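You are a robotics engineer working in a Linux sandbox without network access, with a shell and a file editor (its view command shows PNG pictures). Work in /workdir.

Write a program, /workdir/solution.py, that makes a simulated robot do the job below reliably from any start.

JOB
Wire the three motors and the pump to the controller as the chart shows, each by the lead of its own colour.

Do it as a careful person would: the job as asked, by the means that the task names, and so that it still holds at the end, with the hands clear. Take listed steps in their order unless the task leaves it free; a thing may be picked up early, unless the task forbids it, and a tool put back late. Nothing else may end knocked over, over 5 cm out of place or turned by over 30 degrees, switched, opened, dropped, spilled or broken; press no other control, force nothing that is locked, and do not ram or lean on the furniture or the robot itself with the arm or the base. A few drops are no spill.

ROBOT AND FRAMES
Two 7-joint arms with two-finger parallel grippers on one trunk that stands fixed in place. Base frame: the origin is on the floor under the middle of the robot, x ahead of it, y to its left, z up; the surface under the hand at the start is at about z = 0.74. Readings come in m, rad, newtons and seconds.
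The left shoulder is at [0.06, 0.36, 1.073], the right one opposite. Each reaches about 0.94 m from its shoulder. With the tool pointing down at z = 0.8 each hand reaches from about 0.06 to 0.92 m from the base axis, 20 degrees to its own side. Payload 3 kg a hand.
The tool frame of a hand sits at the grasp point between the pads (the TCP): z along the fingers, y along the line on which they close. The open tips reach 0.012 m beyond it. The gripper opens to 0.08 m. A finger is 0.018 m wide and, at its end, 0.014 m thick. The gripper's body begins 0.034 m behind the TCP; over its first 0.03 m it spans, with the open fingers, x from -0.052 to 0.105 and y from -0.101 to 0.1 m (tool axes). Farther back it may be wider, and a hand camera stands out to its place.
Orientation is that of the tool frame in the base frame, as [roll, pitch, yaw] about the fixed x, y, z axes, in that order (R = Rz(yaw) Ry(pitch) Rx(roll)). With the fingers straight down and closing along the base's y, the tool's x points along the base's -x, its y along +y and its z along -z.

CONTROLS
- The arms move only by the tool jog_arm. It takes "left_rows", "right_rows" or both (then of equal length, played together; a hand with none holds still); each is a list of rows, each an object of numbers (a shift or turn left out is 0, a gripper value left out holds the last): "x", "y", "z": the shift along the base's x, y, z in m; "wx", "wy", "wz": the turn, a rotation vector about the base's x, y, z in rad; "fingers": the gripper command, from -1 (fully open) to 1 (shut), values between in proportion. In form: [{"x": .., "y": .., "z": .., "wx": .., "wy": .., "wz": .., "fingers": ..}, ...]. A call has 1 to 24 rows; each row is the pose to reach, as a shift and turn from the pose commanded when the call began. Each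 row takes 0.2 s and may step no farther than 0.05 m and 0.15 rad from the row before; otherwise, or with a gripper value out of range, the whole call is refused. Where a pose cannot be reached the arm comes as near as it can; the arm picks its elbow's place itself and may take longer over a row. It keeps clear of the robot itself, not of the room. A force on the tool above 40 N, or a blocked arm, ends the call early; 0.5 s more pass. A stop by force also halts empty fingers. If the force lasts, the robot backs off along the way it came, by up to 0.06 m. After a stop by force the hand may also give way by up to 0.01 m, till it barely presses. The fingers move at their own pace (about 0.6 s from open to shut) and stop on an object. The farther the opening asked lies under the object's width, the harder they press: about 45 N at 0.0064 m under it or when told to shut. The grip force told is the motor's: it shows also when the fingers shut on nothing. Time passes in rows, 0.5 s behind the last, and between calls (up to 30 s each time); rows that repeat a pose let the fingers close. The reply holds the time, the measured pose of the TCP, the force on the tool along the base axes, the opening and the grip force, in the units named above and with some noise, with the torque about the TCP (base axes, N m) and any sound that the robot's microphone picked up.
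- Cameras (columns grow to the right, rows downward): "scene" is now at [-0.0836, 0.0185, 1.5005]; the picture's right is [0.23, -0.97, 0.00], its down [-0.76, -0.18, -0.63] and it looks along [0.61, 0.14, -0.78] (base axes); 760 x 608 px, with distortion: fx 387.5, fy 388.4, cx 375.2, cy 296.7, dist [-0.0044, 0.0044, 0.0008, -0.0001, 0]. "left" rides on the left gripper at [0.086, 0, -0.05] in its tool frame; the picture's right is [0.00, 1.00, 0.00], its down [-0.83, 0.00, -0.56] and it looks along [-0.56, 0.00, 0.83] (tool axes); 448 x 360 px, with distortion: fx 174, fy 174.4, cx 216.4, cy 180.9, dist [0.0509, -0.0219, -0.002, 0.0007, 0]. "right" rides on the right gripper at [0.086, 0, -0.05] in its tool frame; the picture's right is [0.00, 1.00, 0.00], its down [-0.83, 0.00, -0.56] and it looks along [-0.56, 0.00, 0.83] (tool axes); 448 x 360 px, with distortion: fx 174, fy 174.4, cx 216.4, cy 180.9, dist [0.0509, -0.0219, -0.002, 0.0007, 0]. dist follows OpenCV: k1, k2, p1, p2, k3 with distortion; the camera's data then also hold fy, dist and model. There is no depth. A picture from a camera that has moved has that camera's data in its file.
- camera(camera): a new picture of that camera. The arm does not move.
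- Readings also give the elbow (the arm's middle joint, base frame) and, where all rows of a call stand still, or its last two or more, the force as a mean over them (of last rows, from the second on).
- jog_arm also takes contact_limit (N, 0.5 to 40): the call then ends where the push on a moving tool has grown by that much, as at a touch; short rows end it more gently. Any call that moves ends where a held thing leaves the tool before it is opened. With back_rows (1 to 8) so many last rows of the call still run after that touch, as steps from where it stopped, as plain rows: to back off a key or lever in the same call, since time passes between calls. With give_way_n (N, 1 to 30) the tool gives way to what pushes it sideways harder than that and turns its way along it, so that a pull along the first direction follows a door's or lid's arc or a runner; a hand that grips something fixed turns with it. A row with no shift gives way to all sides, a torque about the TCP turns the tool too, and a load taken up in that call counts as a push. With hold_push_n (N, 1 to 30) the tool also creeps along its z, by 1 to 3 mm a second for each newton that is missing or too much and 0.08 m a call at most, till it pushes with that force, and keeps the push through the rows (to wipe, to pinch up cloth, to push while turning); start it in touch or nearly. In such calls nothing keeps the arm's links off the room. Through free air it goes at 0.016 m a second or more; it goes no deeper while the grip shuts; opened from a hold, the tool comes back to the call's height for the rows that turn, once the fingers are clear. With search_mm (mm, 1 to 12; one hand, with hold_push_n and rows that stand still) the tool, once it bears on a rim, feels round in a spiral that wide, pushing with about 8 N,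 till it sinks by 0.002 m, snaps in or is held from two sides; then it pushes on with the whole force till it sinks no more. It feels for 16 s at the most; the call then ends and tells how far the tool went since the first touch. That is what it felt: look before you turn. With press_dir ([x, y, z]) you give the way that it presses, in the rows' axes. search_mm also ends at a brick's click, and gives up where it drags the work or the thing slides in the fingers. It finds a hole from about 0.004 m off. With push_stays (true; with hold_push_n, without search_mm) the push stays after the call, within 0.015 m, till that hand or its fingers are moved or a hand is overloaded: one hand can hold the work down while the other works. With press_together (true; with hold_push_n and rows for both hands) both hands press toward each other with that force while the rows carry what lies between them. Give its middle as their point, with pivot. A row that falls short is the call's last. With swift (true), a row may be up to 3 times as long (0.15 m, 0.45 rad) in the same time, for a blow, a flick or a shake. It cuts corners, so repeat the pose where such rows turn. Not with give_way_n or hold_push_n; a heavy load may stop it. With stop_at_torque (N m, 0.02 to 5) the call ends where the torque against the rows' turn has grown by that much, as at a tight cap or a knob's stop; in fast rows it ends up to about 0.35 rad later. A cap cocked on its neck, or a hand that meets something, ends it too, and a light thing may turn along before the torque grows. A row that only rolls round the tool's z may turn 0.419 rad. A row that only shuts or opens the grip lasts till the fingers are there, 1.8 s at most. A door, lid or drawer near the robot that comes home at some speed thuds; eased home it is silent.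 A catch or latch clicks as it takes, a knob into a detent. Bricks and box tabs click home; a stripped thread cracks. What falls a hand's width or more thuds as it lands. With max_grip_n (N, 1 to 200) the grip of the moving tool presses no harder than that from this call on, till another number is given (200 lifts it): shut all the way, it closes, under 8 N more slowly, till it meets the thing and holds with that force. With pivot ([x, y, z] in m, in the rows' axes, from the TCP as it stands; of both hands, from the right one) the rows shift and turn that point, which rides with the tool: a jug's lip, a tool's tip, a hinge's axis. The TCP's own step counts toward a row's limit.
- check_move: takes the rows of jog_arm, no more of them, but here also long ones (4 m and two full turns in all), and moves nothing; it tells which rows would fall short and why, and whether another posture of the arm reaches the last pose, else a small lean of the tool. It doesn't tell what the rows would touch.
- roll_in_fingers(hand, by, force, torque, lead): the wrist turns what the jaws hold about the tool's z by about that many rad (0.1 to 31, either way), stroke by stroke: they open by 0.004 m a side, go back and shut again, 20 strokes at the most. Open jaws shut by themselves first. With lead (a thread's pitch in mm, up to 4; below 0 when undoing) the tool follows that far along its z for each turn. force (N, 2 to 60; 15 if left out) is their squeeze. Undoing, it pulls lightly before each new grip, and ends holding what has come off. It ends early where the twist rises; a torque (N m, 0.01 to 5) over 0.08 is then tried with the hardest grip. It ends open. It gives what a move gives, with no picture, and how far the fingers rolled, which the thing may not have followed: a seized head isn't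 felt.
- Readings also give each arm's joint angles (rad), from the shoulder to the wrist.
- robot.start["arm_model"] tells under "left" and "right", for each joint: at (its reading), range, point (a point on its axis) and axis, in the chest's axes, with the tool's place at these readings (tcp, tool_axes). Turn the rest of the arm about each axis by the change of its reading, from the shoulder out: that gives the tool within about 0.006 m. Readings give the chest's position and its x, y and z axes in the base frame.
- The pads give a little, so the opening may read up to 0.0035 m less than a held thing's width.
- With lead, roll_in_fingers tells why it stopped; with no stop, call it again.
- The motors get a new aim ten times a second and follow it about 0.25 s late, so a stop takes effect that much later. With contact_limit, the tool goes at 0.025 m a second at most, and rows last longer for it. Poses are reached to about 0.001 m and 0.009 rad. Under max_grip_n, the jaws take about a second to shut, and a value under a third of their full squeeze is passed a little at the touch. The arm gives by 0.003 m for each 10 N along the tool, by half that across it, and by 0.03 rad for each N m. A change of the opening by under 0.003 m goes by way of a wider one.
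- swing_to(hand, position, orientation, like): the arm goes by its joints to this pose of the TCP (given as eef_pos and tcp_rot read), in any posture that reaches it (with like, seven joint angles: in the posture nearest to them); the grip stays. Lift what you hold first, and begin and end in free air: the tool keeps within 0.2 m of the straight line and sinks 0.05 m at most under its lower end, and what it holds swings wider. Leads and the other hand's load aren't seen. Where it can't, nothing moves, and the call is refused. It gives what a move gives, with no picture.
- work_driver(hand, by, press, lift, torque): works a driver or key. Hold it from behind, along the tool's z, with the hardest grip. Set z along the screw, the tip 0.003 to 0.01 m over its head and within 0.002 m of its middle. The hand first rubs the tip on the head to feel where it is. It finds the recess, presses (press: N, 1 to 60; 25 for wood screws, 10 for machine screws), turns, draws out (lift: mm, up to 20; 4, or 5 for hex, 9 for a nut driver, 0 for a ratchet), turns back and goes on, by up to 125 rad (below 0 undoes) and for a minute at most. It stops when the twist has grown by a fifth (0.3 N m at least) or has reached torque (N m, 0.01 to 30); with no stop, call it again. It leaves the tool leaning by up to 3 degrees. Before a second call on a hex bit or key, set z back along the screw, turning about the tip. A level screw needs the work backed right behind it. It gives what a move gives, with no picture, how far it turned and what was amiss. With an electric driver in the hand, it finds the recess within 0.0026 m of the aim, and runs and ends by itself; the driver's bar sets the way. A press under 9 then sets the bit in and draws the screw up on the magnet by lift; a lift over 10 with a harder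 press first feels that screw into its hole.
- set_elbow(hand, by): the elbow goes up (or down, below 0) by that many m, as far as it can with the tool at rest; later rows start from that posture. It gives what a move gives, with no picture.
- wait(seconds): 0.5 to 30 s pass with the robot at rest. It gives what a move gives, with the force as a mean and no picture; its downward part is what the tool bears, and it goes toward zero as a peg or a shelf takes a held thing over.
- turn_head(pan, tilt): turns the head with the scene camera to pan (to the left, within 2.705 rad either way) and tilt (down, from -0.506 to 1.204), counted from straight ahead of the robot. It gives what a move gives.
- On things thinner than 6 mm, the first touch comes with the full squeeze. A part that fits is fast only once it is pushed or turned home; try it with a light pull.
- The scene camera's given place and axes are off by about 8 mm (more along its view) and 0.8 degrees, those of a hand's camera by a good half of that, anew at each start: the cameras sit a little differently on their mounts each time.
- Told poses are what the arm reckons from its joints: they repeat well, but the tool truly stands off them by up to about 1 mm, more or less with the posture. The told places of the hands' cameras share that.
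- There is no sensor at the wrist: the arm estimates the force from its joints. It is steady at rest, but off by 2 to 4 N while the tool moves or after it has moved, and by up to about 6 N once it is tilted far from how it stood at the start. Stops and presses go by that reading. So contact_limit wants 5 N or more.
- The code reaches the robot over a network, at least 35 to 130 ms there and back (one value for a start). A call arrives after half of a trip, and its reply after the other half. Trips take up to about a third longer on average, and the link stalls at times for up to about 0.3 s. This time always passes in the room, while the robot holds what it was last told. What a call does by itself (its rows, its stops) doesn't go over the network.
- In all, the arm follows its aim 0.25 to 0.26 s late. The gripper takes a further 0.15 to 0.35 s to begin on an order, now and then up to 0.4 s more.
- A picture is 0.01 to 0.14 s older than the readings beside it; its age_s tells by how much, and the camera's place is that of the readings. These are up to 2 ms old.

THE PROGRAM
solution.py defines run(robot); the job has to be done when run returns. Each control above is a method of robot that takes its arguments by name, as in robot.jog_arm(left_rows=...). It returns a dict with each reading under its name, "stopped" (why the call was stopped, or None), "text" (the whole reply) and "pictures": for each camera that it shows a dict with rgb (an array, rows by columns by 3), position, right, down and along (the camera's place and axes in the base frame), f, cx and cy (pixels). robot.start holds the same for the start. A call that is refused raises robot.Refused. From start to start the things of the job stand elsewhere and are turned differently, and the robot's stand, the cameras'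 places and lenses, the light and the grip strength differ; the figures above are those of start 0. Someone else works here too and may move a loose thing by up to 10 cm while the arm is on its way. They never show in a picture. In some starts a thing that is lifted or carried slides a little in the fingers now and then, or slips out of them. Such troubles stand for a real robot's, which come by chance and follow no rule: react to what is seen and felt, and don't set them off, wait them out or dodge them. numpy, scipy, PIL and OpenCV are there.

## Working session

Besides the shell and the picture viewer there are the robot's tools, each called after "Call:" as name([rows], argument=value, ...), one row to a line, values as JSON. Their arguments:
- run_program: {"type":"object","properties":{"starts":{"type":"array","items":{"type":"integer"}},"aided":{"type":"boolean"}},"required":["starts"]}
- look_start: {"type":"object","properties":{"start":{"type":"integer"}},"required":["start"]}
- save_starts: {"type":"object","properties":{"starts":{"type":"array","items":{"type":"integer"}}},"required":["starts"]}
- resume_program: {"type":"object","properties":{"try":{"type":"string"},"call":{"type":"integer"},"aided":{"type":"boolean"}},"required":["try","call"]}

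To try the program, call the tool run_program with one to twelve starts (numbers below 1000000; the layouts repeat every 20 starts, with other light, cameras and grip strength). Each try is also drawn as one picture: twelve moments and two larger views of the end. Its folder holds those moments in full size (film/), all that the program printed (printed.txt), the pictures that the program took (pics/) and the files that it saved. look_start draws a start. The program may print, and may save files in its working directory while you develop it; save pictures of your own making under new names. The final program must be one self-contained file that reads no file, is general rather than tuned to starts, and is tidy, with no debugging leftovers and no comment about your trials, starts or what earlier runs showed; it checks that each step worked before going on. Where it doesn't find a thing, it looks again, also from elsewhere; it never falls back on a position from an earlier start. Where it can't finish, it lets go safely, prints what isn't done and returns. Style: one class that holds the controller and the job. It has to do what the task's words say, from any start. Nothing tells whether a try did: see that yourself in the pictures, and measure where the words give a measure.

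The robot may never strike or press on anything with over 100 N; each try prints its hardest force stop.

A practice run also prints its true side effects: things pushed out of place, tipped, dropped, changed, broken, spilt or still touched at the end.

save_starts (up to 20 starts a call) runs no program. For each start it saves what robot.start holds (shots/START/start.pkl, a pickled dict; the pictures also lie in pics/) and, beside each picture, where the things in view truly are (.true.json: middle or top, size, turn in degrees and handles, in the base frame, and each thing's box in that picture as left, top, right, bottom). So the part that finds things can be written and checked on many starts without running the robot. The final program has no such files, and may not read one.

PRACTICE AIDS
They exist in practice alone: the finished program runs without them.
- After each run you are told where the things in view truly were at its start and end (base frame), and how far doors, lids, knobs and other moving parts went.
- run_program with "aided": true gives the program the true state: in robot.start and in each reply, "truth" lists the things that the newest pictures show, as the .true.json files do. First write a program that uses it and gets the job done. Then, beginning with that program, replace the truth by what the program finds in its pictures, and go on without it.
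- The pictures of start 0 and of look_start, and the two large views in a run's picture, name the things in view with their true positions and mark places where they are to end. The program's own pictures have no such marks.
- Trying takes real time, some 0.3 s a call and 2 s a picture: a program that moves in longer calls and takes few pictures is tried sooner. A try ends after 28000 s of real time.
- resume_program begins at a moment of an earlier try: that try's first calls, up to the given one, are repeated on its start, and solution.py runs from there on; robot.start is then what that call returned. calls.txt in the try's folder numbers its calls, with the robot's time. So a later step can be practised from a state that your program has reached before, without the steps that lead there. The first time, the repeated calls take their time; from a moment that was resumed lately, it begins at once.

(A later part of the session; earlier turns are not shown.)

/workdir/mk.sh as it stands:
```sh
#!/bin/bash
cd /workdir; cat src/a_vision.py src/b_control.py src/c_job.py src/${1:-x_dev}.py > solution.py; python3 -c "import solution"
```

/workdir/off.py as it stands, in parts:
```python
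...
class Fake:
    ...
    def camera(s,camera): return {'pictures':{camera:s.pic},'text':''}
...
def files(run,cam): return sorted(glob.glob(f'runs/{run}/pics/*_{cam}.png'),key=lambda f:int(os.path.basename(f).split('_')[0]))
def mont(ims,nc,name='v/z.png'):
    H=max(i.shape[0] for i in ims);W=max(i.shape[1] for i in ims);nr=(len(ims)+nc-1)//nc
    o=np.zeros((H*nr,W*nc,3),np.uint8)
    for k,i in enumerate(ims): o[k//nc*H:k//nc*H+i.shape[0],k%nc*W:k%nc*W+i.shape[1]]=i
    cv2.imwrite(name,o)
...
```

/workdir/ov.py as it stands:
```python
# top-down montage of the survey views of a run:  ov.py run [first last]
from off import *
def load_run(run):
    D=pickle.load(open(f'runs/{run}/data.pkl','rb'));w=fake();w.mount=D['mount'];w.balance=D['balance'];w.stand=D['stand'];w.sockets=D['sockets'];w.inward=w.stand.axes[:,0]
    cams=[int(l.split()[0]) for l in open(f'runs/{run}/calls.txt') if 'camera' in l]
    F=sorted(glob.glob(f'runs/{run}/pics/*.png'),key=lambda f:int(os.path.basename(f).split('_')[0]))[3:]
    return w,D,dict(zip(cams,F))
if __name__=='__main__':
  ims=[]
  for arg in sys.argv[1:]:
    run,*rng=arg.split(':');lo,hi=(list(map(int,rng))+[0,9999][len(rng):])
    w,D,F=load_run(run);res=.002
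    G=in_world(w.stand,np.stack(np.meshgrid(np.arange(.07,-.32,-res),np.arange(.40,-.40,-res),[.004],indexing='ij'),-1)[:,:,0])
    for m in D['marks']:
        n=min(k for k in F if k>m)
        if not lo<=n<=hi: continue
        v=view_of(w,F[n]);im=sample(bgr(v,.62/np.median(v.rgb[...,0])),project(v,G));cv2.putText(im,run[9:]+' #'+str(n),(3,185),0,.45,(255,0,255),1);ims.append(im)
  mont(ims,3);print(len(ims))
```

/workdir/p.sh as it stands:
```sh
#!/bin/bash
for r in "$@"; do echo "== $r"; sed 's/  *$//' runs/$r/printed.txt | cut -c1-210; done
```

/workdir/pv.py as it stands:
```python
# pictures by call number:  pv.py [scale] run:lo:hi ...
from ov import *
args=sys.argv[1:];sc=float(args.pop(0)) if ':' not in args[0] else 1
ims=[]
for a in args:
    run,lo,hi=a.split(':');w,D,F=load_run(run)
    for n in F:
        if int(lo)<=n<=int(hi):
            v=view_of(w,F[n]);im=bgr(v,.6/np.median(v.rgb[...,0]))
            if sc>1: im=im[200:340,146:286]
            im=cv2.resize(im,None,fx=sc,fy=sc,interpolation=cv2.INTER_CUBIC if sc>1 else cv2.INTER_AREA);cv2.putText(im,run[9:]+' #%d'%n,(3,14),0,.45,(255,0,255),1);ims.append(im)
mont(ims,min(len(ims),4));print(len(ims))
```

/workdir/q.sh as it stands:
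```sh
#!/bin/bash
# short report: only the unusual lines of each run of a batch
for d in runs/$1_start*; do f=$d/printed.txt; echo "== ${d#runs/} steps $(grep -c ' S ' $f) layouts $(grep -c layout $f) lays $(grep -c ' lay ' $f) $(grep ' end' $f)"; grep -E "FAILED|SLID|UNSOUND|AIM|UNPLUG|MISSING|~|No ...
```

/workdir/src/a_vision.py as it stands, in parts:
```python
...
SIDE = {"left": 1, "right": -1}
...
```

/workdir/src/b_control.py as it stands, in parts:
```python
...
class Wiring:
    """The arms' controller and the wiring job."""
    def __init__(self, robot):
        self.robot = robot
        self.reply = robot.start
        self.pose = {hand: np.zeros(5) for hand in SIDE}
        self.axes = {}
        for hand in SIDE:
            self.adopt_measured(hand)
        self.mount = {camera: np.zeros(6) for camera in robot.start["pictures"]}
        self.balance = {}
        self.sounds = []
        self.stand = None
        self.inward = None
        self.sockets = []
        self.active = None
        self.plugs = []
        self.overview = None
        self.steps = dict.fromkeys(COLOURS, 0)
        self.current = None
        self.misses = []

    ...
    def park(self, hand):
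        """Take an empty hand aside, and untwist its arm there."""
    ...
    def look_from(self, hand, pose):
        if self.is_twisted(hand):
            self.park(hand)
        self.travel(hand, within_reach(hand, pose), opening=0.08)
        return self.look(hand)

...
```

Call:
run_program(starts=[19,22,23,24,25,28,29,30], aided=true)

```text
start 19: the program ran to its end; ended at 836 s after 473 calls; force stops 2, the hardest at 40 N; side effects: none; picture: runs/014_start19/film.png
truly, at the start (base frame, m): red lead middle [0.522, 0.223, 0.742]; red plug middle [0.454, 0.097, 0.747], turned 160.0 degrees; red plug middle [0.496, 0.082, 0.747], turned 160.0 degrees; blue lead middle [0.624, -0.187, 0.742]; blue plug middle [0.57, -0.061, 0.747], turned 27.0 degrees; blue plug middle [0.609, -0.041, 0.747], turned 27.0 degrees; yellow lead middle [0.661, 0.158, 0.769]; yellow plug middle [0.586, 0.044, 0.747], turned 160.0 degrees; yellow plug middle [0.628, 0.029, 0.747], turned 160.0 degrees; green lead middle [0.415, -0.124, 0.742]; green plug middle [0.439, 0.017, 0.747], turned -19.0 degrees; green plug middle [0.481, 0.003, 0.747], turned -19.0 degrees
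truly, at the end (base frame, m): red lead middle [0.547, 0.163, 0.758]; red plug middle [0.668, 0.028, 0.785], turned -90.0 degrees; red plug middle [0.668, 0.3, 0.785], turned -88.0 degrees; blue lead middle [0.54, 0.075, 0.758]; blue plug middle [0.668, 0.189, 0.785], turned -89.0 degrees; blue plug middle [0.668, -0.044, 0.785], turned -92.0 degrees; yellow lead middle [0.554, -0.062, 0.76]; yellow plug middle [0.668, -0.17, 0.785], turned -91.0 degrees; yellow plug middle [0.668, 0.064, 0.785], turned -90.0 degrees; green lead middle [0.545, -0.142, 0.762]; green plug middle [0.668, -0.008, 0.785], turned -90.0 degrees; green plug middle [0.668, -0.28, 0.785], turned -90.0 degrees

start 22: the program ran to its end; ended at 558 s after 303 calls; force stops 0; side effects: none; picture: runs/014_start22/film.png
truly, at the start (base frame, m): red lead middle [0.432, 0.356, 0.742]; red plug middle [0.447, 0.214, 0.747], turned -165.0 degrees; red plug middle [0.49, 0.225, 0.747], turned -165.0 degrees; blue lead middle [0.515, -0.139, 0.742]; blue plug middle [0.568, -0.006, 0.747], turned -31.0 degrees; blue plug middle [0.606, -0.029, 0.747], turned -31.0 degrees; yellow lead middle [0.624, 0.32, 0.742]; yellow plug middle [0.561, 0.198, 0.747], turned 149.0 degrees; yellow plug middle [0.598, 0.176, 0.747], turned 149.0 degrees; green lead middle [0.492, -0.051, 0.742]; green plug middle [0.534, 0.086, 0.747], turned -26.0 degrees; green plug middle [0.574, 0.067, 0.747], turned -26.0 degrees
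truly, at the end (base frame, m): red lead middle [0.547, 0.214, 0.757]; red plug middle [0.668, 0.078, 0.785], turned -90.0 degrees; red plug middle [0.668, 0.35, 0.785], turned -90.0 degrees; blue lead middle [0.54, 0.126, 0.759]; blue plug middle [0.668, 0.24, 0.785], turned -90.0 degrees; blue plug middle [0.668, 0.006, 0.785], turned -90.0 degrees; yellow lead middle [0.54, -0.01, 0.758]; yellow plug middle [0.668, -0.12, 0.785], turned -90.0 degrees; yellow plug middle [0.668, 0.114, 0.785], turned -90.0 degrees; green lead middle [0.546, -0.093, 0.759]; green plug middle [0.668, 0.042, 0.785], turned -90.0 degrees; green plug middle [0.668, -0.23, 0.785], turned -91.0 degrees

start 23: the program ran to its end; ended at 422 s after 237 calls; force stops 0; side effects: none; picture: runs/014_start23/film.png
truly, at the start (base frame, m): red lead middle [0.547, 0.168, 0.742]; red plug middle [0.565, 0.026, 0.747], turned -164.0 degrees; red plug middle [0.607, 0.038, 0.747], turned -164.0 degrees; blue lead middle [0.692, -0.201, 0.742]; blue plug middle [0.654, -0.066, 0.747], turned 6.0 degrees; blue plug middle [0.697, -0.055, 0.747], turned 0.0 degrees; yellow lead middle [0.713, 0.227, 0.742]; yellow plug middle [0.684, 0.094, 0.747], turned 164.0 degrees; yellow plug middle [0.726, 0.082, 0.747], turned 164.0 degrees; green lead middle [0.614, -0.223, 0.742]; green plug middle [0.567, -0.084, 0.747], turned 12.0 degrees; green plug middle [0.611, -0.084, 0.747], turned 2.0 degrees
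truly, at the end (base frame, m): red lead middle [0.647, 0.113, 0.759]; red plug middle [0.768, -0.022, 0.785], turned -89.0 degrees; red plug middle [0.768, 0.25, 0.785], turned -89.0 degrees; blue lead middle [0.64, 0.022, 0.758]; blue plug middle [0.768, 0.14, 0.785], turned -89.0 degrees; blue plug middle [0.768, -0.094, 0.785], turned -91.0 degrees; yellow lead middle [0.641, -0.115, 0.76]; yellow plug middle [0.768, -0.22, 0.785], turned -90.0 degrees; yellow plug middle [0.768, 0.014, 0.785], turned -90.0 degrees; green lead middle [0.646, -0.194, 0.761]; green plug middle [0.768, -0.058, 0.785], turned -90.0 degrees; green plug middle [0.768, -0.33, 0.785], turned -90.0 degrees

start 24: the program ran to its end; ended at 1169 s after 682 calls; force stops 0; side effects: none; picture: runs/014_start24/film.png
truly, at the start (base frame, m): red lead middle [0.411, 0.21, 0.742]; red plug middle [0.399, 0.067, 0.747], turned -176.0 degrees; red plug middle [0.443, 0.071, 0.747], turned -176.0 degrees; blue lead middle [0.551, -0.102, 0.742]; blue plug middle [0.536, 0.041, 0.747], turned -3.0 degrees; blue plug middle [0.58, 0.038, 0.747], turned -3.0 degrees; yellow lead middle [0.578, 0.304, 0.742]; yellow plug middle [0.514, 0.183, 0.747], turned 148.0 degrees; yellow plug middle [0.552, 0.16, 0.747], turned 148.0 degrees; green lead middle [0.483, -0.168, 0.742]; green plug middle [0.419, -0.04, 0.747], turned 19.0 degrees; green plug middle [0.461, -0.026, 0.747], turned 19.0 degrees; wiring chart middle [0.943, 0.116, 0.873], turned -92.0 degrees
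truly, at the end (base frame, m): red lead middle [0.497, 0.212, 0.757]; red plug middle [0.618, 0.078, 0.785], turned -91.0 degrees; red plug middle [0.618, 0.35, 0.785], turned -90.0 degrees; blue lead middle [0.491, 0.124, 0.757]; blue plug middle [0.618, 0.24, 0.785], turned -90.0 degrees; blue plug middle [0.618, 0.006, 0.785], turned -89.0 degrees; yellow lead middle [0.504, -0.042, 0.762]; yellow plug middle [0.614, -0.12, 0.784], turned -89.0 degrees; yellow plug middle [0.618, 0.114, 0.785], turned -90.0 degrees; green lead middle [0.499, -0.089, 0.764]; green plug middle [0.618, 0.042, 0.785], turned -90.0 degrees; green plug middle [0.618, -0.23, 0.785], turned -90.0 degrees

start 25: the program ran to its end; ended at 573 s after 334 calls; force stops 1, the hardest at 44 N; side effects: none; picture: runs/014_start25/film.png
truly, at the start (base frame, m): red lead middle [0.575, 0.36, 0.742]; red plug middle [0.506, 0.235, 0.747], turned 160.0 degrees; red plug middle [0.547, 0.22, 0.747], turned 160.0 degrees; blue lead middle [0.653, -0.221, 0.742]; blue plug middle [0.63, -0.08, 0.747], turned 0.0 degrees; blue plug middle [0.674, -0.08, 0.747], turned 0.0 degrees; yellow lead middle [0.667, 0.263, 0.742]; yellow plug middle [0.636, 0.124, 0.747], turned 176.0 degrees; yellow plug middle [0.68, 0.121, 0.747], turned 176.0 degrees; green lead middle [0.507, -0.222, 0.742]; green plug middle [0.491, -0.08, 0.747], turned -2.0 degrees; green plug middle [0.535, -0.082, 0.747], turned -2.0 degrees
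truly, at the end (base frame, m): red lead middle [0.617, 0.214, 0.763]; red plug middle [0.718, 0.35, 0.785], turned -90.0 degrees; red plug middle [0.718, 0.078, 0.785], turned -90.0 degrees; blue lead middle [0.591, 0.125, 0.756]; blue plug middle [0.718, 0.24, 0.785], turned -89.0 degrees; blue plug middle [0.718, 0.006, 0.785], turned -91.0 degrees; yellow lead middle [0.59, -0.005, 0.758]; yellow plug middle [0.717, -0.12, 0.784], turned -90.0 degrees; yellow plug middle [0.718, 0.114, 0.785], turned -90.0 degrees; green lead middle [0.595, -0.093, 0.76]; green plug middle [0.718, 0.041, 0.785], turned -89.0 degrees; green plug middle [0.718, -0.23, 0.785], turned -91.0 degrees

start 28: the program ran to its end; ended at 615 s after 414 calls; force stops 0; side effects: none; picture: runs/014_start28/film.png
truly, at the start (base frame, m): red lead middle [0.493, 0.288, 0.743]; red plug middle [0.406, 0.175, 0.747], turned 151.0 degrees; red plug middle [0.445, 0.153, 0.747], turned 151.0 degrees; blue lead middle [0.528, -0.069, 0.742]; blue plug middle [0.557, 0.071, 0.747], turned -20.0 degrees; blue plug middle [0.598, 0.055, 0.747], turned -21.0 degrees; yellow lead middle [0.562, 0.362, 0.743]; yellow plug middle [0.557, 0.22, 0.747], turned -177.0 degrees; yellow plug middle [0.6, 0.223, 0.747], turned -173.0 degrees; green lead middle [0.436, -0.159, 0.742]; green plug middle [0.432, -0.016, 0.747], turned -7.0 degrees; green plug middle [0.476, -0.021, 0.747], turned -7.0 degrees
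truly, at the end (base frame, m): red lead middle [0.55, 0.291, 0.761]; red plug middle [0.618, 0.129, 0.785], turned -92.0 degrees; red plug middle [0.618, 0.4, 0.785], turned -90.0 degrees; blue lead middle [0.491, 0.174, 0.756]; blue plug middle [0.618, 0.29, 0.785], turned -90.0 degrees; blue plug middle [0.618, 0.056, 0.785], turned -90.0 degrees; yellow lead middle [0.562, 0.353, 0.744]; yellow plug middle [0.563, 0.204, 0.748], turned 179.0 degrees; yellow plug middle [0.6, 0.223, 0.747], turned -173.0 degrees; green lead middle [0.496, -0.044, 0.761]; green plug middle [0.618, 0.092, 0.785], turned -90.0 degrees; green plug middle [0.618, -0.18, 0.785], turned -90.0 degrees

start 29: the program ran to its end; ended at 602 s after 321 calls; force stops 0; side effects: none; picture: runs/014_start29/film.png
truly, at the start (base frame, m): red lead middle [0.464, 0.285, 0.742]; red plug middle [0.461, 0.142, 0.747], turned -173.0 degrees; red plug middle [0.505, 0.148, 0.747], turned -173.0 degrees; blue lead middle [0.647, -0.168, 0.742]; blue plug middle [0.598, -0.044, 0.747], turned 30.0 degrees; blue plug middle [0.636, -0.023, 0.747], turned 30.0 degrees; yellow lead middle [0.609, 0.305, 0.742]; yellow plug middle [0.576, 0.166, 0.747], turned 175.0 degrees; yellow plug middle [0.62, 0.162, 0.747], turned 175.0 degrees; green lead middle [0.564, -0.082, 0.742]; green plug middle [0.538, 0.04, 0.747], turned 32.0 degrees; green plug middle [0.575, 0.063, 0.747], turned 31.0 degrees
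truly, at the end (base frame, m): red lead middle [0.546, 0.213, 0.76]; red plug middle [0.668, 0.078, 0.785], turned -91.0 degrees; red plug middle [0.668, 0.35, 0.785], turned -89.0 degrees; blue lead middle [0.542, 0.137, 0.759]; blue plug middle [0.668, 0.24, 0.785], turned -90.0 degrees; blue plug middle [0.668, 0.006, 0.785], turned -90.0 degrees; yellow lead middle [0.541, -0.015, 0.758]; yellow plug middle [0.668, -0.12, 0.785], turned -90.0 degrees; yellow plug middle [0.668, 0.114, 0.785], turned -89.0 degrees; green lead middle [0.569, -0.095, 0.76]; green plug middle [0.668, -0.23, 0.785], turned -91.0 degrees; green plug middle [0.668, 0.041, 0.785], turned -89.0 degrees

start 30: the program ran to its end; ended at 1062 s after 589 calls; force stops 0; side effects: none; picture: runs/014_start30/film.png
truly, at the start (base frame, m): red lead middle [0.64, 0.197, 0.743]; red plug middle [0.555, 0.077, 0.747], turned 151.0 degrees; red plug middle [0.597, 0.065, 0.747], turned 155.0 degrees; blue lead middle [0.741, -0.228, 0.742]; blue plug middle [0.684, -0.107, 0.747], turned 32.0 degrees; blue plug middle [0.721, -0.083, 0.747], turned 32.0 degrees; yellow lead middle [0.698, 0.137, 0.743]; yellow plug middle [0.662, 0.0, 0.747], turned 173.0 degrees; yellow plug middle [0.705, -0.007, 0.747], turned 173.0 degrees; green lead middle [0.601, -0.214, 0.742]; green plug middle [0.581, -0.073, 0.747], turned -1.0 degrees; green plug middle [0.625, -0.073, 0.747], turned -1.0 degrees
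truly, at the end (base frame, m): red lead middle [0.648, 0.158, 0.758]; red plug middle [0.768, 0.3, 0.785], turned 91.0 degrees; red plug middle [0.768, 0.028, 0.785], turned 91.0 degrees; blue lead middle [0.643, 0.085, 0.758]; blue plug middle [0.768, 0.19, 0.785], turned -90.0 degrees; blue plug middle [0.768, -0.044, 0.785], turned -90.0 degrees; yellow lead middle [0.654, -0.078, 0.757]; yellow plug middle [0.768, -0.17, 0.786], turned -90.0 degrees; yellow plug middle [0.768, 0.064, 0.785], turned -90.0 degrees; green lead middle [0.646, -0.139, 0.761]; green plug middle [0.768, -0.008, 0.785], turned -89.0 degrees; green plug middle [0.768, -0.28, 0.785], turned -90.0 degrees
```

```bash
cd /workdir; ./q.sh 014 22 | sed 's/ (1 is at the shoulder)//' | cut -c1-135
```

```text
== 014_start19 steps 22 layouts 2 lays 7 #473 end
#16    ~ SWING [-2.7  0.9  2.1  2.6 -0.8  1.2  0. ] [-0.  -0.6 -0.6  2.7 -0.4  1.  -0.3]
#28    ~ SWING [ 1.8  0.6 -2.5  2.7  0.4  1.  -1. ] [-0.  -0.6 -0.6  2.7 -0.4  1.  -0.3]
#93  grasp y R t0 ti0.12 c0.0 (128,-7) FAILED 13.3
#105  grasp y R t0 ti0.12 c1.5 (135,-6) FAILED 13.3
#121  grasp y R t0 ti0.12 c3.0 (142,-5) FAILED 13.3
#134  grasp y R t0 ti0.12 c4.6 (131,-6) FAILED 21.2
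#147    ~ touch  (143,-5,27)
#151  grasp y R t90 ti0.00 fl11 op38 c2.0 (142,-6) FAILED -1.0
#186  grasp y R t0 ti0.12 c0.0 (121,41) FAILED 13.3
#200  grasp y R t0 ti0.12 c1.5 (129,44) FAILED 13.3
#379    ~ the force on the tool passed its limit at 40 N (the readings  (17,51,52)
#380   push FAILED [-19.8 -1.0 -3.3] f0.77[-2.8 -0.4 3.0 -7] T[-3.4 0.1 3.8 -6] q -0.4 0.4
#387    ~ the force on the tool passed its limit at 40 N (the readings  (17,52,51)
#388   push FAILED [-20.2 0.5 -2.6] f0.77[-2.8 -0.1 3.1 -6] T[-3.4 0.4 4.1 -5] q -0.3 0.4
#404   SLID f0.76[-0.4 -0.3 -2.6 -19] T[-0.4 -0.2 -2.3 -18]
#433   UNSOUND f0.37 SNAG[-11.9 1.7 7.2 7] T[2.5 1.2 -0.1 0] [0.0 0.0 0.0 0]
== 014_start22 steps 9 layouts 3 lays 1 #303 end
#13    ~ SWING [-2.7  0.9  2.1  2.6 -0.8  1.2  0. ] [-0.2 -0.5 -0.5  2.7 -0.3  0.9 -0.4]
#128    ~ SWING [ 1.9  0.6 -2.5  2.7  0.4  1.  -0.9] [-0.2 -0.5 -0.5  2.7 -0.3  0.9 -0.4]
== 014_start23 steps 9 layouts 2 lays 1 #237 end
== 014_start24 steps 28 layouts 3 lays 17 #682 end
#12    ~ SWING [-2.7  0.9  2.1  2.6 -0.8  1.2  0. ] [-0.2 -0.5 -0.5  2.7 -0.3  0.9 -0.4]
#152   SLID f0.66[10.0 -1.9 -7.1 -45] T[7.0 0.5 -5.2 -44]
#173   UNSOUND f0.78[-0.5 -1.6 2.0 -18] T[-1.0 0.1 3.9 -18] [-4.6 -1.5 3.7 -18]
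#190   UNSOUND f0.78[-0.8 -1.7 2.5 -17] T[-0.8 -0.1 3.4 -17] [-3.2 -1.6 3.5 -17]
#204   UNSOUND f0.79[-0.4 -1.5 2.4 -17] T[-1.2 -0.1 4.4 -18] [-3.2 -1.4 3.6 -17]
#224   UNSOUND f0.76[0.1 -1.6 2.1 -17] T[-0.5 -0.4 3.4 -16] [-3.0 -1.5 3.5 -17]
#242   UNSOUND f0.77[-0.7 -1.5 3.1 -18] T[-1.2 -0.5 4.9 -18] [-2.2 -1.4 3.7 -18]
#269   UNSOUND f0.80[-0.2 -1.7 2.3 -18] T[-1.7 0.1 3.4 -18] [-3.8 -1.6 3.9 -18]
#286   UNSOUND f0.81[-0.5 -1.6 1.4 -17] T[-1.3 -1.0 2.9 -17] [-5.4 -1.5 3.6 -17]
#303   UNSOUND f0.77[0.2 -1.1 0.9 -18] T[-1.5 -0.7 2.6 -17] [-6.0 -0.9 3.7 -18]
#319   UNSOUND f0.75[-1.0 -1.4 2.6 -18] T[-1.8 -0.6 3.5 -18] [-3.5 -1.4 3.7 -18]
#383   UNSOUND f0.55 SNAG[0.4 -1.3 1.5 -18] T[-1.1 -0.1 3.2 -17] [-4.7 -1.1 3.7 -18]
#406   UNSOUND f0.71[0.2 -0.3 1.4 -17] T[-1.4 1.1 3.7 -16] [-3.2 -0.2 3.5 -17]
#408    ~ None ['heard: pop'] (150,-168,32)
#437  UNPLUG yellow
#444    ~ None ['heard: pop'] (32,54,52)
#494   UNSOUND f0.54[-1.2 -2.3 4.0 19] T[-2.4 -0.3 4.2 22] [-1.0 -2.0 4.0 19]
#566  grasp g R t0 ti0.12 fl5 c3.6 e-20 (148,-155) FAILED 5.1
#599   UNSOUND f0.48 SNAG[0.4 -1.0 1.6 -19] T[-0.5 0.2 3.3 -17] [0.0 0.0 0.0 0]
#615   UNSOUND f0.72 SNAG[1.4 -1.0 1.0 -17] T[-0.4 -0.2 2.2 -17] [-6.0 -0.8 3.6 -17]
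== 014_start25 steps 13 layouts 2 lays 4 #334 end
#14    ~ SWING [-2.7  0.9  2.1  2.6 -0.8  1.2  0. ] [-0.  -0.6 -0.6  2.7 -0.4  1.  -0.3]
#128    ~ the force on the tool passed its limit at 44 N (the readings ['heard: pop'] (175,-120,69)
#147    ~ SWING [ 1.9  0.6 -2.5  2.7  0.4  1.  -1. ] [-0.  -0.6 -0.6  2.7 -0.4  1.  -0.3]
#274   UNSOUND f0.46[-1.8 2.1 1.9 -12] T[0.9 1.0 0.2 -1] [0.0 0.0 0.0 0]
== 014_start28 steps 27 layouts 1 lays 1 #414 end
#93    ~ SWING [ 1.9  0.6 -2.5  2.7  0.4  1.  -1. ] [-0.2 -0.5 -0.5  2.7 -0.3  0.9 -0.4]
#95 S b(33,-53)66 b(74,-38)64 g(199,-123)82 g(155,-129)80 y(30,115)-82 MISSING
#111 S b(122,-18)80 b(33,-53)68 g(198,-123)82 g(155,-129)80 y(30,115)-82 MISSING
#139 S b(165,-48)-56 g(198,-123)82 g(155,-129)80 y(30,115)-84 MISSING
#162 S g(199,-123)82 g(155,-129)80 y(30,115)-82 MISSING
#188 S g(198,-132)66 y(27,112)-80 MISSING
#214 S y(27,112)-78 MISSING
#225 S y(27,112)-80 MISSING
#233 S y(26,112)-80 MISSING
#242 S y(27,112)-80 MISSING
#251 S y(27,112)-80 MISSING
#258 S y(27,112)-80 MISSING
#278 S y(30,115)-84 MISSING
#287 S y(30,115)-82 MISSING
#297 S y(30,115)-84 MISSING
#303 S y(30,115)-84 MISSING
#310 S y(30,115)-84 MISSING
#317 S y(30,115)-84 MISSING
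#323 S y(30,115)-84 MISSING
#347 S y(30,115)-82 MISSING
#358 S y(30,115)-82 MISSING
#366 S y(30,115)-84 MISSING
== 014_start29 steps 12 layouts 3 lays 4 #321 end
#14    ~ SWING [-2.7  0.9  2.1  2.6 -0.8  1.2  0. ] [-0.2 -0.5 -0.5  2.7 -0.3  0.9 -0.4]
#50   UNSOUND f0.42[-0.9 -2.0 1.2 1] T[-0.3 -0.3 0.5 -1] [0.0 0.0 0.0 0]
#248   push FAILED [-25.6 2.8 1.1] f0.93[1.2 -1.6 0.8 -1] T[3.0 -0.1 4.0 -3] q -2.0 -1.7
#256   push FAILED [-26.5 5.8 0.7] f0.91[1.0 -1.9 1.3 -1] T[2.7 -0.0 3.9 -3] q -2.0 -1.7
== 014_start30 steps 20 layouts 5 lays 7 #589 end
#24    ~ SWING [-2.7  0.9  2.1  2.6 -0.8  1.2  0. ] [-0.  -0.6 -0.6  2.7 -0.4  1.  -0.3]
#79 S b(58,-92)124 g(197,-82)92 r(222,68)114 r(225,39)130 y(147,-32)42 MISSING
#91   UNSOUND f0.47 SNAG[-0.5 -0.6 3.1 19] T[0.5 0.1 3.1 16] [0.0 0.0 0.0 0]
#108   UNSOUND f0.55 SNAG[-0.3 -0.6 0.9 12] T[-0.9 0.4 1.3 11] [-3.2 -0.5 2.5 12]
#130   UNSOUND f0.53 SNAG[1.3 -0.7 -1.2 2] T[0.1 0.1 0.2 3] [-1.1 -0.6 -0.0 0]
#218    ~ touch ['heard: pop'] (56,72,26)
#220  grasp r L t0 s0.17 ti0.27 fl5 op24 c5.8 e20 (77,70) FAILED -1.0
#368 S y(21,48)-14/1.05 MISSING
#368  UNPLUG blue
#373   UNSOUND f0.36[-4.0 0.2 -6.1 4] T[-0.3 1.9 -0.4 -1] [0.0 0.0 0.0 0]
#374    ~ None ['heard: pop'] (33,180,55)
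#472  UNPLUG yellow
#479    ~ None ['heard: pop'] (32,-179,54)
#550   UNSOUND f0.49 SNAG[3.4 0.4 -2.3 -2] T[2.3 -0.2 -0.3 -2] [0.0 0.0 0.0 0]
```

```bash
cd /workdir && cat > l.sh <<'E'
#!/bin/bash
./p.sh $1 | awk -F'[# ]' -v a=$2 -v b=$3 '$2>=a && $2<=b' | cut -c1-${4:-130}
E
chmod +x l.sh; ./l.sh 014_start28 36 75; ./l.sh 014_start25 112 130; python3 pv.py 0.7 014_start28:38:42 014_start28:92:96 014_start25:114:128 014_start19:375:377 014_start24:138:152
```

```text
#41 stand [0.629 0.111 0.74 ] 0.35 L-R [-1.4  3.2 -1.1]
#43 S b(75,-38)66 b(33,-54)68 g(155,-129)82 g(199,-123)82 r(186,46)-120 r(224,68)-122 y(30,115)-82 y(73,112)-90
#52  grasp r L t0 ti0.12 c0.0 (182,45) 17.3
#53   held f0.77[1.5 1.4 -1.4 1] T[0.8 0.8 -0.4 0] [-1.5 1.3 -0.0 0]
#58   push [-0.3 -0.6 0.5] f0.71[0.6 3.2 -0.8 1] T[0.9 -0.1 0.2 0] q -0.7 0.9
#65 S b(33,-53)68 b(75,-38)64 g(155,-129)82 g(199,-123)82 r(217,79)-124 y(73,112)-88 y(30,115)-82
#71  grasp r L t0 ti0.12 c0.0 (214,78) 17.3
#72   held f0.58[0.3 1.6 -1.5 1] T[-0.7 0.4 -0.8 0] [-2.9 1.5 -0.0 0]
#113   push [4.2 -1.0 -1.4] f0.83[-0.7 1.0 0.7 -0] T[-1.6 -0.1 1.6 -1] q -2.3 -1.1
#120 S g(241,-146)70 r(204,132)-98 r(182,152)-108 y(94,64)-94 y(51,61)-96
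#126  grasp g R t0 ti0.12 c0.0 (242,-147) 17.3
#127   held f0.74[0.8 1.0 0.5 1] T[-1.1 -0.4 1.8 0] [1.7 1.0 -0.0 0]
#128    ~ the force on the tool passed its limit at 44 N (the readings ['heard: pop'] (175,-120,69)
#128  lay (182,-38)
11
```

View /workdir/v/z.png

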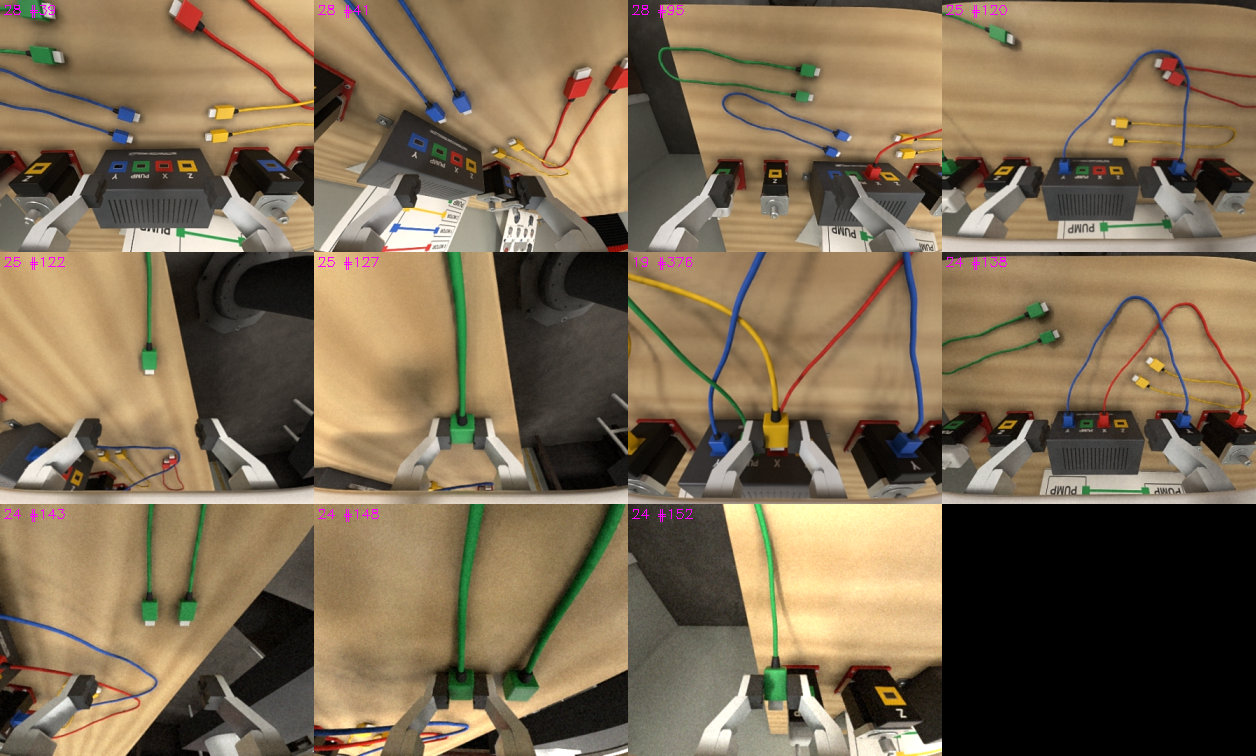

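```bash
cd /workdir && cat > src/x_peek.py <<'E'


def run(robot):
    w=Wiring(robot)
    for h in SIDE: w.park(h)
    robot.turn_head(pan=-0.3,tilt=0.95)
    robot.camera(camera='scene')
    w.look_from('right',np.array([0.42,-0.36,0.86,0.6,0.3]))
E
./mk.sh x_peek; ./l.sh 014_start24 152 205; ./l.sh 014_start29 236 270
```

```text
#152   SLID f0.66[10.0 -1.9 -7.1 -45] T[7.0 0.5 -5.2 -44]
#152  lay (202,-211)
#164 S g(211,-152)50 g(193,-205)6 y(116,122)-122 y(78,99)-122
#172  grasp g R t0 ti0.12 c0.0 (193,-205) 17.4
#173   UNSOUND f0.78[-0.5 -1.6 2.0 -18] T[-1.0 0.1 3.9 -18] [-4.6 -1.5 3.7 -18]
#173  lay (151,-198)
#182 S g(209,-150)44 g(152,-199)0 y(78,99)-122 y(116,122)-122
#189  grasp g R t0 ti0.12 c0.0 (152,-200) 17.4
#190   UNSOUND f0.78[-0.8 -1.7 2.5 -17] T[-0.8 -0.1 3.4 -17] [-3.2 -1.6 3.5 -17]
#190  lay (151,-154)
#197 S g(205,-144)34 g(151,-155)16 y(116,122)-122 y(78,99)-122
#203  grasp g R t0 ti0.12 c0.0 (151,-154) 17.6
#204   UNSOUND f0.79[-0.4 -1.5 2.4 -17] T[-1.2 -0.1 4.4 -18] [-3.2 -1.4 3.6 -17]
#204  lay (124,-212)
#236   held f0.87[2.2 1.7 2.2 -2] T[2.8 -0.4 3.6 -3] [0.6 1.7 -0.0 0]
#237  layout (200,6)
#248   push FAILED [-25.6 2.8 1.1] f0.93[1.2 -1.6 0.8 -1] T[3.0 -0.1 4.0 -3] q -2.0 -1.7
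#256   push FAILED [-26.5 5.8 0.7] f0.91[1.0 -1.9 1.3 -1] T[2.7 -0.0 3.9 -3] q -2.0 -1.7
#256  lay (144,158)
#267 S b(172,-12)-36 b(136,157)-4
```

Call:
resume_program(try="014_start25", call=120)

```text
start 25: the program ran to its end; ended at 222 s after 6 calls; force stops 0; side effects: none; picture: runs/015_start25/film.png
truly, at the start (base frame, m): red lead middle [0.575, 0.36, 0.742]; red plug middle [0.506, 0.235, 0.747], turned 160.0 degrees; red plug middle [0.547, 0.22, 0.747], turned 160.0 degrees; blue lead middle [0.653, -0.221, 0.742]; blue plug middle [0.63, -0.08, 0.747], turned 0.0 degrees; blue plug middle [0.674, -0.08, 0.747], turned 0.0 degrees; yellow lead middle [0.667, 0.263, 0.742]; yellow plug middle [0.636, 0.124, 0.747], turned 176.0 degrees; yellow plug middle [0.68, 0.121, 0.747], turned 176.0 degrees; green lead middle [0.507, -0.222, 0.742]; green plug middle [0.491, -0.08, 0.747], turned -2.0 degrees; green plug middle [0.535, -0.082, 0.747], turned -2.0 degrees
truly, at the end (base frame, m): red lead middle [0.565, 0.339, 0.742]; red plug middle [0.528, 0.192, 0.747], turned 173.0 degrees; red plug middle [0.551, 0.21, 0.747], turned 157.0 degrees; blue lead middle [0.594, 0.147, 0.762]; blue plug middle [0.718, 0.24, 0.785], turned -90.0 degrees; blue plug middle [0.718, 0.006, 0.785], turned -90.0 degrees; yellow lead middle [0.667, 0.263, 0.742]; yellow plug middle [0.636, 0.124, 0.747], turned 176.0 degrees; yellow plug middle [0.68, 0.121, 0.747], turned 176.0 degrees; green lead middle [0.519, -0.243, 0.749]; green plug middle [0.489, -0.085, 0.747], turned -20.0 degrees; green plug middle [0.718, -0.23, 0.785], turned -90.0 degrees
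```

Call:
resume_program(try="014_start24", call=183)

```text
start 24: the program crashed; ended at 334 s after 10 calls; force stops 0; side effects: none; picture: runs/016_start24/film.png
truly, at the start (base frame, m): red lead middle [0.411, 0.21, 0.742]; red plug middle [0.399, 0.067, 0.747], turned -176.0 degrees; red plug middle [0.443, 0.071, 0.747], turned -176.0 degrees; blue lead middle [0.551, -0.102, 0.742]; blue plug middle [0.536, 0.041, 0.747], turned -3.0 degrees; blue plug middle [0.58, 0.038, 0.747], turned -3.0 degrees; yellow lead middle [0.578, 0.304, 0.742]; yellow plug middle [0.514, 0.183, 0.747], turned 148.0 degrees; yellow plug middle [0.552, 0.16, 0.747], turned 148.0 degrees; green lead middle [0.483, -0.168, 0.742]; green plug middle [0.419, -0.04, 0.747], turned 19.0 degrees; green plug middle [0.461, -0.026, 0.747], turned 19.0 degrees; wiring chart middle [0.943, 0.116, 0.873], turned -92.0 degrees
truly, at the end (base frame, m): red lead middle [0.496, 0.214, 0.759]; red plug middle [0.618, 0.078, 0.785], turned -90.0 degrees; red plug middle [0.618, 0.35, 0.785], turned -90.0 degrees; blue lead middle [0.49, 0.126, 0.759]; blue plug middle [0.618, 0.24, 0.785], turned -90.0 degrees; blue plug middle [0.618, 0.006, 0.785], turned -90.0 degrees; yellow lead middle [0.578, 0.304, 0.742]; yellow plug middle [0.514, 0.183, 0.747], turned 148.0 degrees; yellow plug middle [0.552, 0.16, 0.747], turned 148.0 degrees; green lead middle [0.343, -0.2, 0.733]; green plug middle [0.419, -0.09, 0.747], turned -47.0 degrees; green plug middle [0.479, -0.137, 0.75], turned -69.0 degrees
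Traceback (most recent call last):
  File "solution.py", line 1209, in run
    w.look_from('right',np.array([0.42,-0.36,0.86,0.6,0.3]))
    ~~~~~~~~~~~^^^^^^^^^^^^^^^^^^^^^^^^^^^^^^^^^^^^^^^^^^^^^
  File "solution.py", line 662, in look_from
    return self.look(hand)
           ~~~~~~~~~^^^^^^
  File "solution.py", line 656, in look
    return nudged(view, self.mount[camera])
                        ~~~~~~~~~~^^^^^^^^
KeyError: 'right'
```

```bash
cd /workdir && python3 - <<'E'
from off import *
ims=[]
for r in ('015_start25','016_start24'):
    s=cv2.imread(files(r,'scene')[-1])[170:400,230:560];ims.append(cv2.resize(s,None,fx=1.3,fy=1.3))
    ims.append(cv2.resize(cv2.imread(files(r,'right')[-1]),None,fx=.8,fy=.8))
mont(ims,4)
E
sed -i 's/self.mount = {camera: np.zeros(6) for camera in robot.start\["pictures"\]}/self.mount = dict.fromkeys(SIDE, np.zeros(6))/' src/b_control.py
```

```text
(no output)
```

View /workdir/v/z.png

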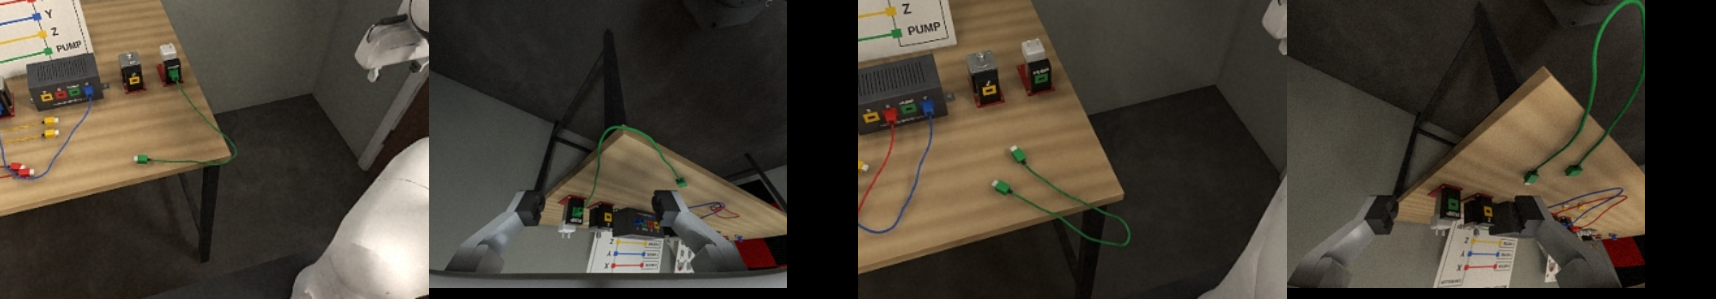

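```bash
cd /workdir && cat > st.py <<'E'
import re,glob,sys,numpy as np
np.set_printoptions(precision=1,suppress=True,linewidth=200)
R=[]
for f in sorted(sum([glob.glob(f'runs/{b}_start*/printed.txt') for b in sys.argv[1:]],[])):
    g=None;o={}
    for l in open(f):
        m=re.search(r'grasp (\w) (\w) t(\S+).* ti(\S+)',l)
        if m: g=m.groups();fl='fl5' in l
        if ' held ' in l: h=[np.array(x.split(),float) for x in re.findall(r'\[([^\]]*)\]',l)]
        if ' push [' in l:
            v=[np.array(x.split(),float) for x in re.findall(r'\[([^\]]*)\]',l)]
            if len(v)<3: continue
            R.append(np.r_[g[2]=='180',float(g[3]),fl,v[0],v[1],v[2]]);o.setdefault(g[1],[]).append('%s%s%.1f'%(g[0],'R' if g[2]=='180' else '',v[1][2]-v[2][2]))
    if len(R)<75: print(f[5:-12],{k:' '.join(v) for k,v in o.items()})
R=np.array(R)
for name,m in (('normal',R[:,0]==0),('rev',R[:,0]==1),('fl5',R[:,2]==1),('fl2',R[:,2]==0)):
    r=R[m];e=r[:,6:10]-r[:,10:14];print(name,len(r),'push',r[:,3:6].mean(0),r[:,3:6].std(0),'err',e.mean(0),e.std(0),'truez',r[:,12].mean().round(1),r[:,12].std().round(1))
print(np.abs(R[:,3:6]).max(0))
E
python3 st.py 013 014; ./l.sh 014_start30 40 135 120| grep -v held
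```

```text
013_start0 {'R': 'g-2.2 g-1.9 yR-3.5 yR-3.6', 'L': 'bR-2.7 b-1.3 y-1.1 rR-2.6 r-0.5'}
013_start1 {'R': 'yR-2.5 y-1.2 g-0.9 g-2.1', 'L': 'r-0.3 r0.5 bR-2.0 b-0.3'}
013_start11 {'R': 'g-1.0 g-1.2 yR-1.7 y-1.5', 'L': 'r-1.0 r0.4 b-1.1 b-1.6'}
013_start15 {'R': 'g-1.5 g-0.1 y-1.6', 'L': 'y-2.8 r-3.0 r-2.7 b-3.1 b-3.1'}
013_start19 {'R': 'yR-1.8 yR-2.5 yR-2.4 yR-2.8 yR-2.7 yR-2.2 yR-3.7'}
013_start7 {'R': 'y-1.6 y-0.6 g-1.3 g-1.3 g-0.8', 'L': 'r-1.0 r-0.5 b-1.3 b-1.1'}
014_start19 {'R': 'yR-2.8 g-0.8 g0.4', 'L': 'r-1.8 r-1.6 bR-3.3 b-3.1 y-2.8'}
014_start22 {'R': 'g-2.0 g-1.9 yR-3.3 y-1.7', 'L': 'r-2.1 r-2.2 b-2.6 b-1.9'}
014_start23 {'L': 'r-0.6 b-1.6', 'R': 'r-1.0 b-2.2 g-2.6 g-2.4 yR-3.3 y-1.9'}
normal 89 push [ 0.4 -0.   0.1] [1.7 1.3 0.8] err [ 1.2  0.2 -1.4 -0. ] [1.1 1.5 0.8 1. ] truez 0.6 0.9
rev 28 push [-0.3 -0.3 -0.4] [0.9 1.6 1.4] err [-2.  -0.3 -2.9  2.1] [1.  1.4 0.7 2.3] truez 0.3 0.8
fl5 13 push [0.4 0.  0. ] [2.1 1.5 1. ] err [ 1.1  0.1 -2.2  0.6] [1.8 1.7 0.9 1.6] truez 0.8 1.3
fl2 104 push [ 0.2 -0.1 -0.1] [1.5 1.4 1. ] err [ 0.3  0.1 -1.7  0.5] [1.7 1.4 1.  1.7] truez 0.5 0.8
[4.3 3.4 3.9]
#45 stand [0.78 0.01 0.74] 0.23 L-R [-0.9 -2.6 -0. ]
#47 S b(96,-118)124 b(59,-94)124 g(155,-84)90 g(198,-83)94 r(182,54)-118 r(224,67)-122 y(75,-18)-94 y(118,-11)-96
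#53  grasp y R t180 ti-0.30 op28 c1.3 (116,-4) 17.3
#54  layout (180,-6)
#64   push [-0.8 -0.3 1.2] f0.90[0.2 0.3 -3.3 3] T[1.0 0.2 -1.0 0] q -0.0 -0.2
#79 S b(58,-92)124 g(197,-82)92 r(222,68)114 r(225,39)130 y(147,-32)42 MISSING
#90  grasp y L t0 ti0.12 fl5 c3.2 e10 (152,-36) 17.4
#91   UNSOUND f0.47 SNAG[-0.5 -0.6 3.1 19] T[0.5 0.1 3.1 16] [0.0 0.0 0.0 0]
#92  lay (97,-37)
#100 S b(96,-118)124 b(59,-95)128 g(199,-83)88 g(155,-84)90 r(194,48)134 r(189,19)142 y(91,-40)38
#107  grasp y L t0 ti0.12 fl5 c2.8 e10 (94,-39) 17.4
#108   UNSOUND f0.55 SNAG[-0.3 -0.6 0.9 12] T[-0.9 0.4 1.3 11] [-3.2 -0.5 2.5 12]
#109  lay (124,6)
#122 S b(59,-95)120 b(96,-118)124 g(155,-84)90 g(199,-84)88 r(191,48)138 r(195,17)154 y(122,5)44
#129  grasp y L t0 s0.17 ti0.12 c0.9 (124,4) 17.4
#130   UNSOUND f0.53 SNAG[1.3 -0.7 -1.2 2] T[0.1 0.1 0.2 3] [-1.1 -0.6 -0.0 0]
#131  lay (137,50)
```

```bash
cd /workdir && python3 ov.py 014_start30:0:100 014_start30:195:230 014_start30:330:370 014_start30:440:475
```

```text
8
```

View /workdir/v/z.png

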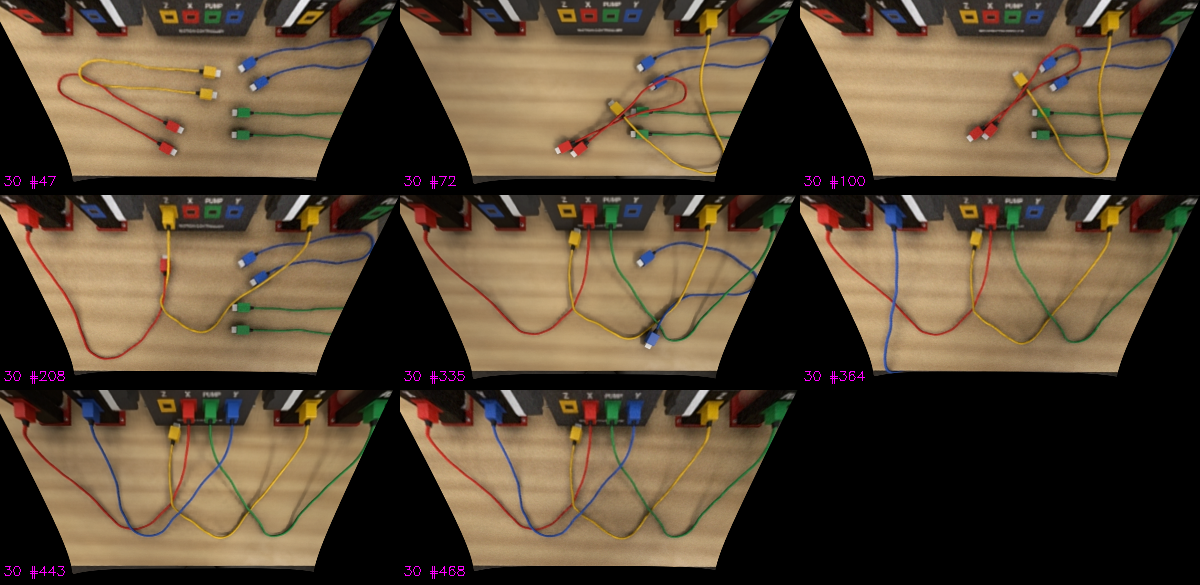

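```bash
cd /workdir && cat > st2.py <<'E'
import re,glob,sys,numpy as np
np.set_printoptions(precision=2,suppress=True,linewidth=200)
R=[]
for f in sorted(sum([glob.glob(f'runs/{b}_start*/printed.txt') for b in sys.argv[1:]],[])):
    for l in open(f):
        m=re.search(r'grasp (\w) (\w) t(\S+).* ti(\S+)',l)
        if m: g=m.groups();h=None
        V=[np.array(x.split(),float) for x in re.findall(r'\[([-0-9. ]*)\]',l)]
        if ' held ' in l and len(V)==3 and float(re.search(r' f(0.\d+)',l)[1])>.5: h=V
        if ' push [' in l and len(V)==3 and h and abs(V[1][3])<4 and abs(h[0][3])<6:
            slide=V[1][:3]-h[0][:3];used=h[2][:3]+(slide*[1,0,1] if np.linalg.norm(slide)>1.5 else 0)
            R.append(np.r_[g[2]=='180',used-V[0],h[0][:3],V[1][:3],V[2][:3]])
R=np.array(R)
for rev in (0,1):
  r=R[R[:,0]==rev];print('rev',rev,len(r));need=r[:,1:4]
  for name,e in (('zero',0),('first',r[:,4:7]),('now',r[:,7:10]),('truth',r[:,10:13])): print(name,(need-e).mean(0),(need-e).std(0))
E
python3 st2.py 013 014
```

```text
rev 0 75
zero [-0.8   0.15  0.  ] [1.58 1.26 0.73]
first [-1.84  0.06  0.83] [1.56 1.37 0.79]
now [-2.02 -0.    0.84] [1.05 0.61 0.64]
truth [-0.86  0.17 -0.51] [1.26 1.43 0.69]
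rev 1 13
zero [-0.12  0.26 -0.24] [1.71 0.8  0.87]
first [0.37 0.61 1.18] [1.81 1.28 0.86]
now [1.32 0.18 2.29] [0.79 1.11 0.92]
truth [-0.38  0.26 -0.38] [1.24 0.89 0.71]
```

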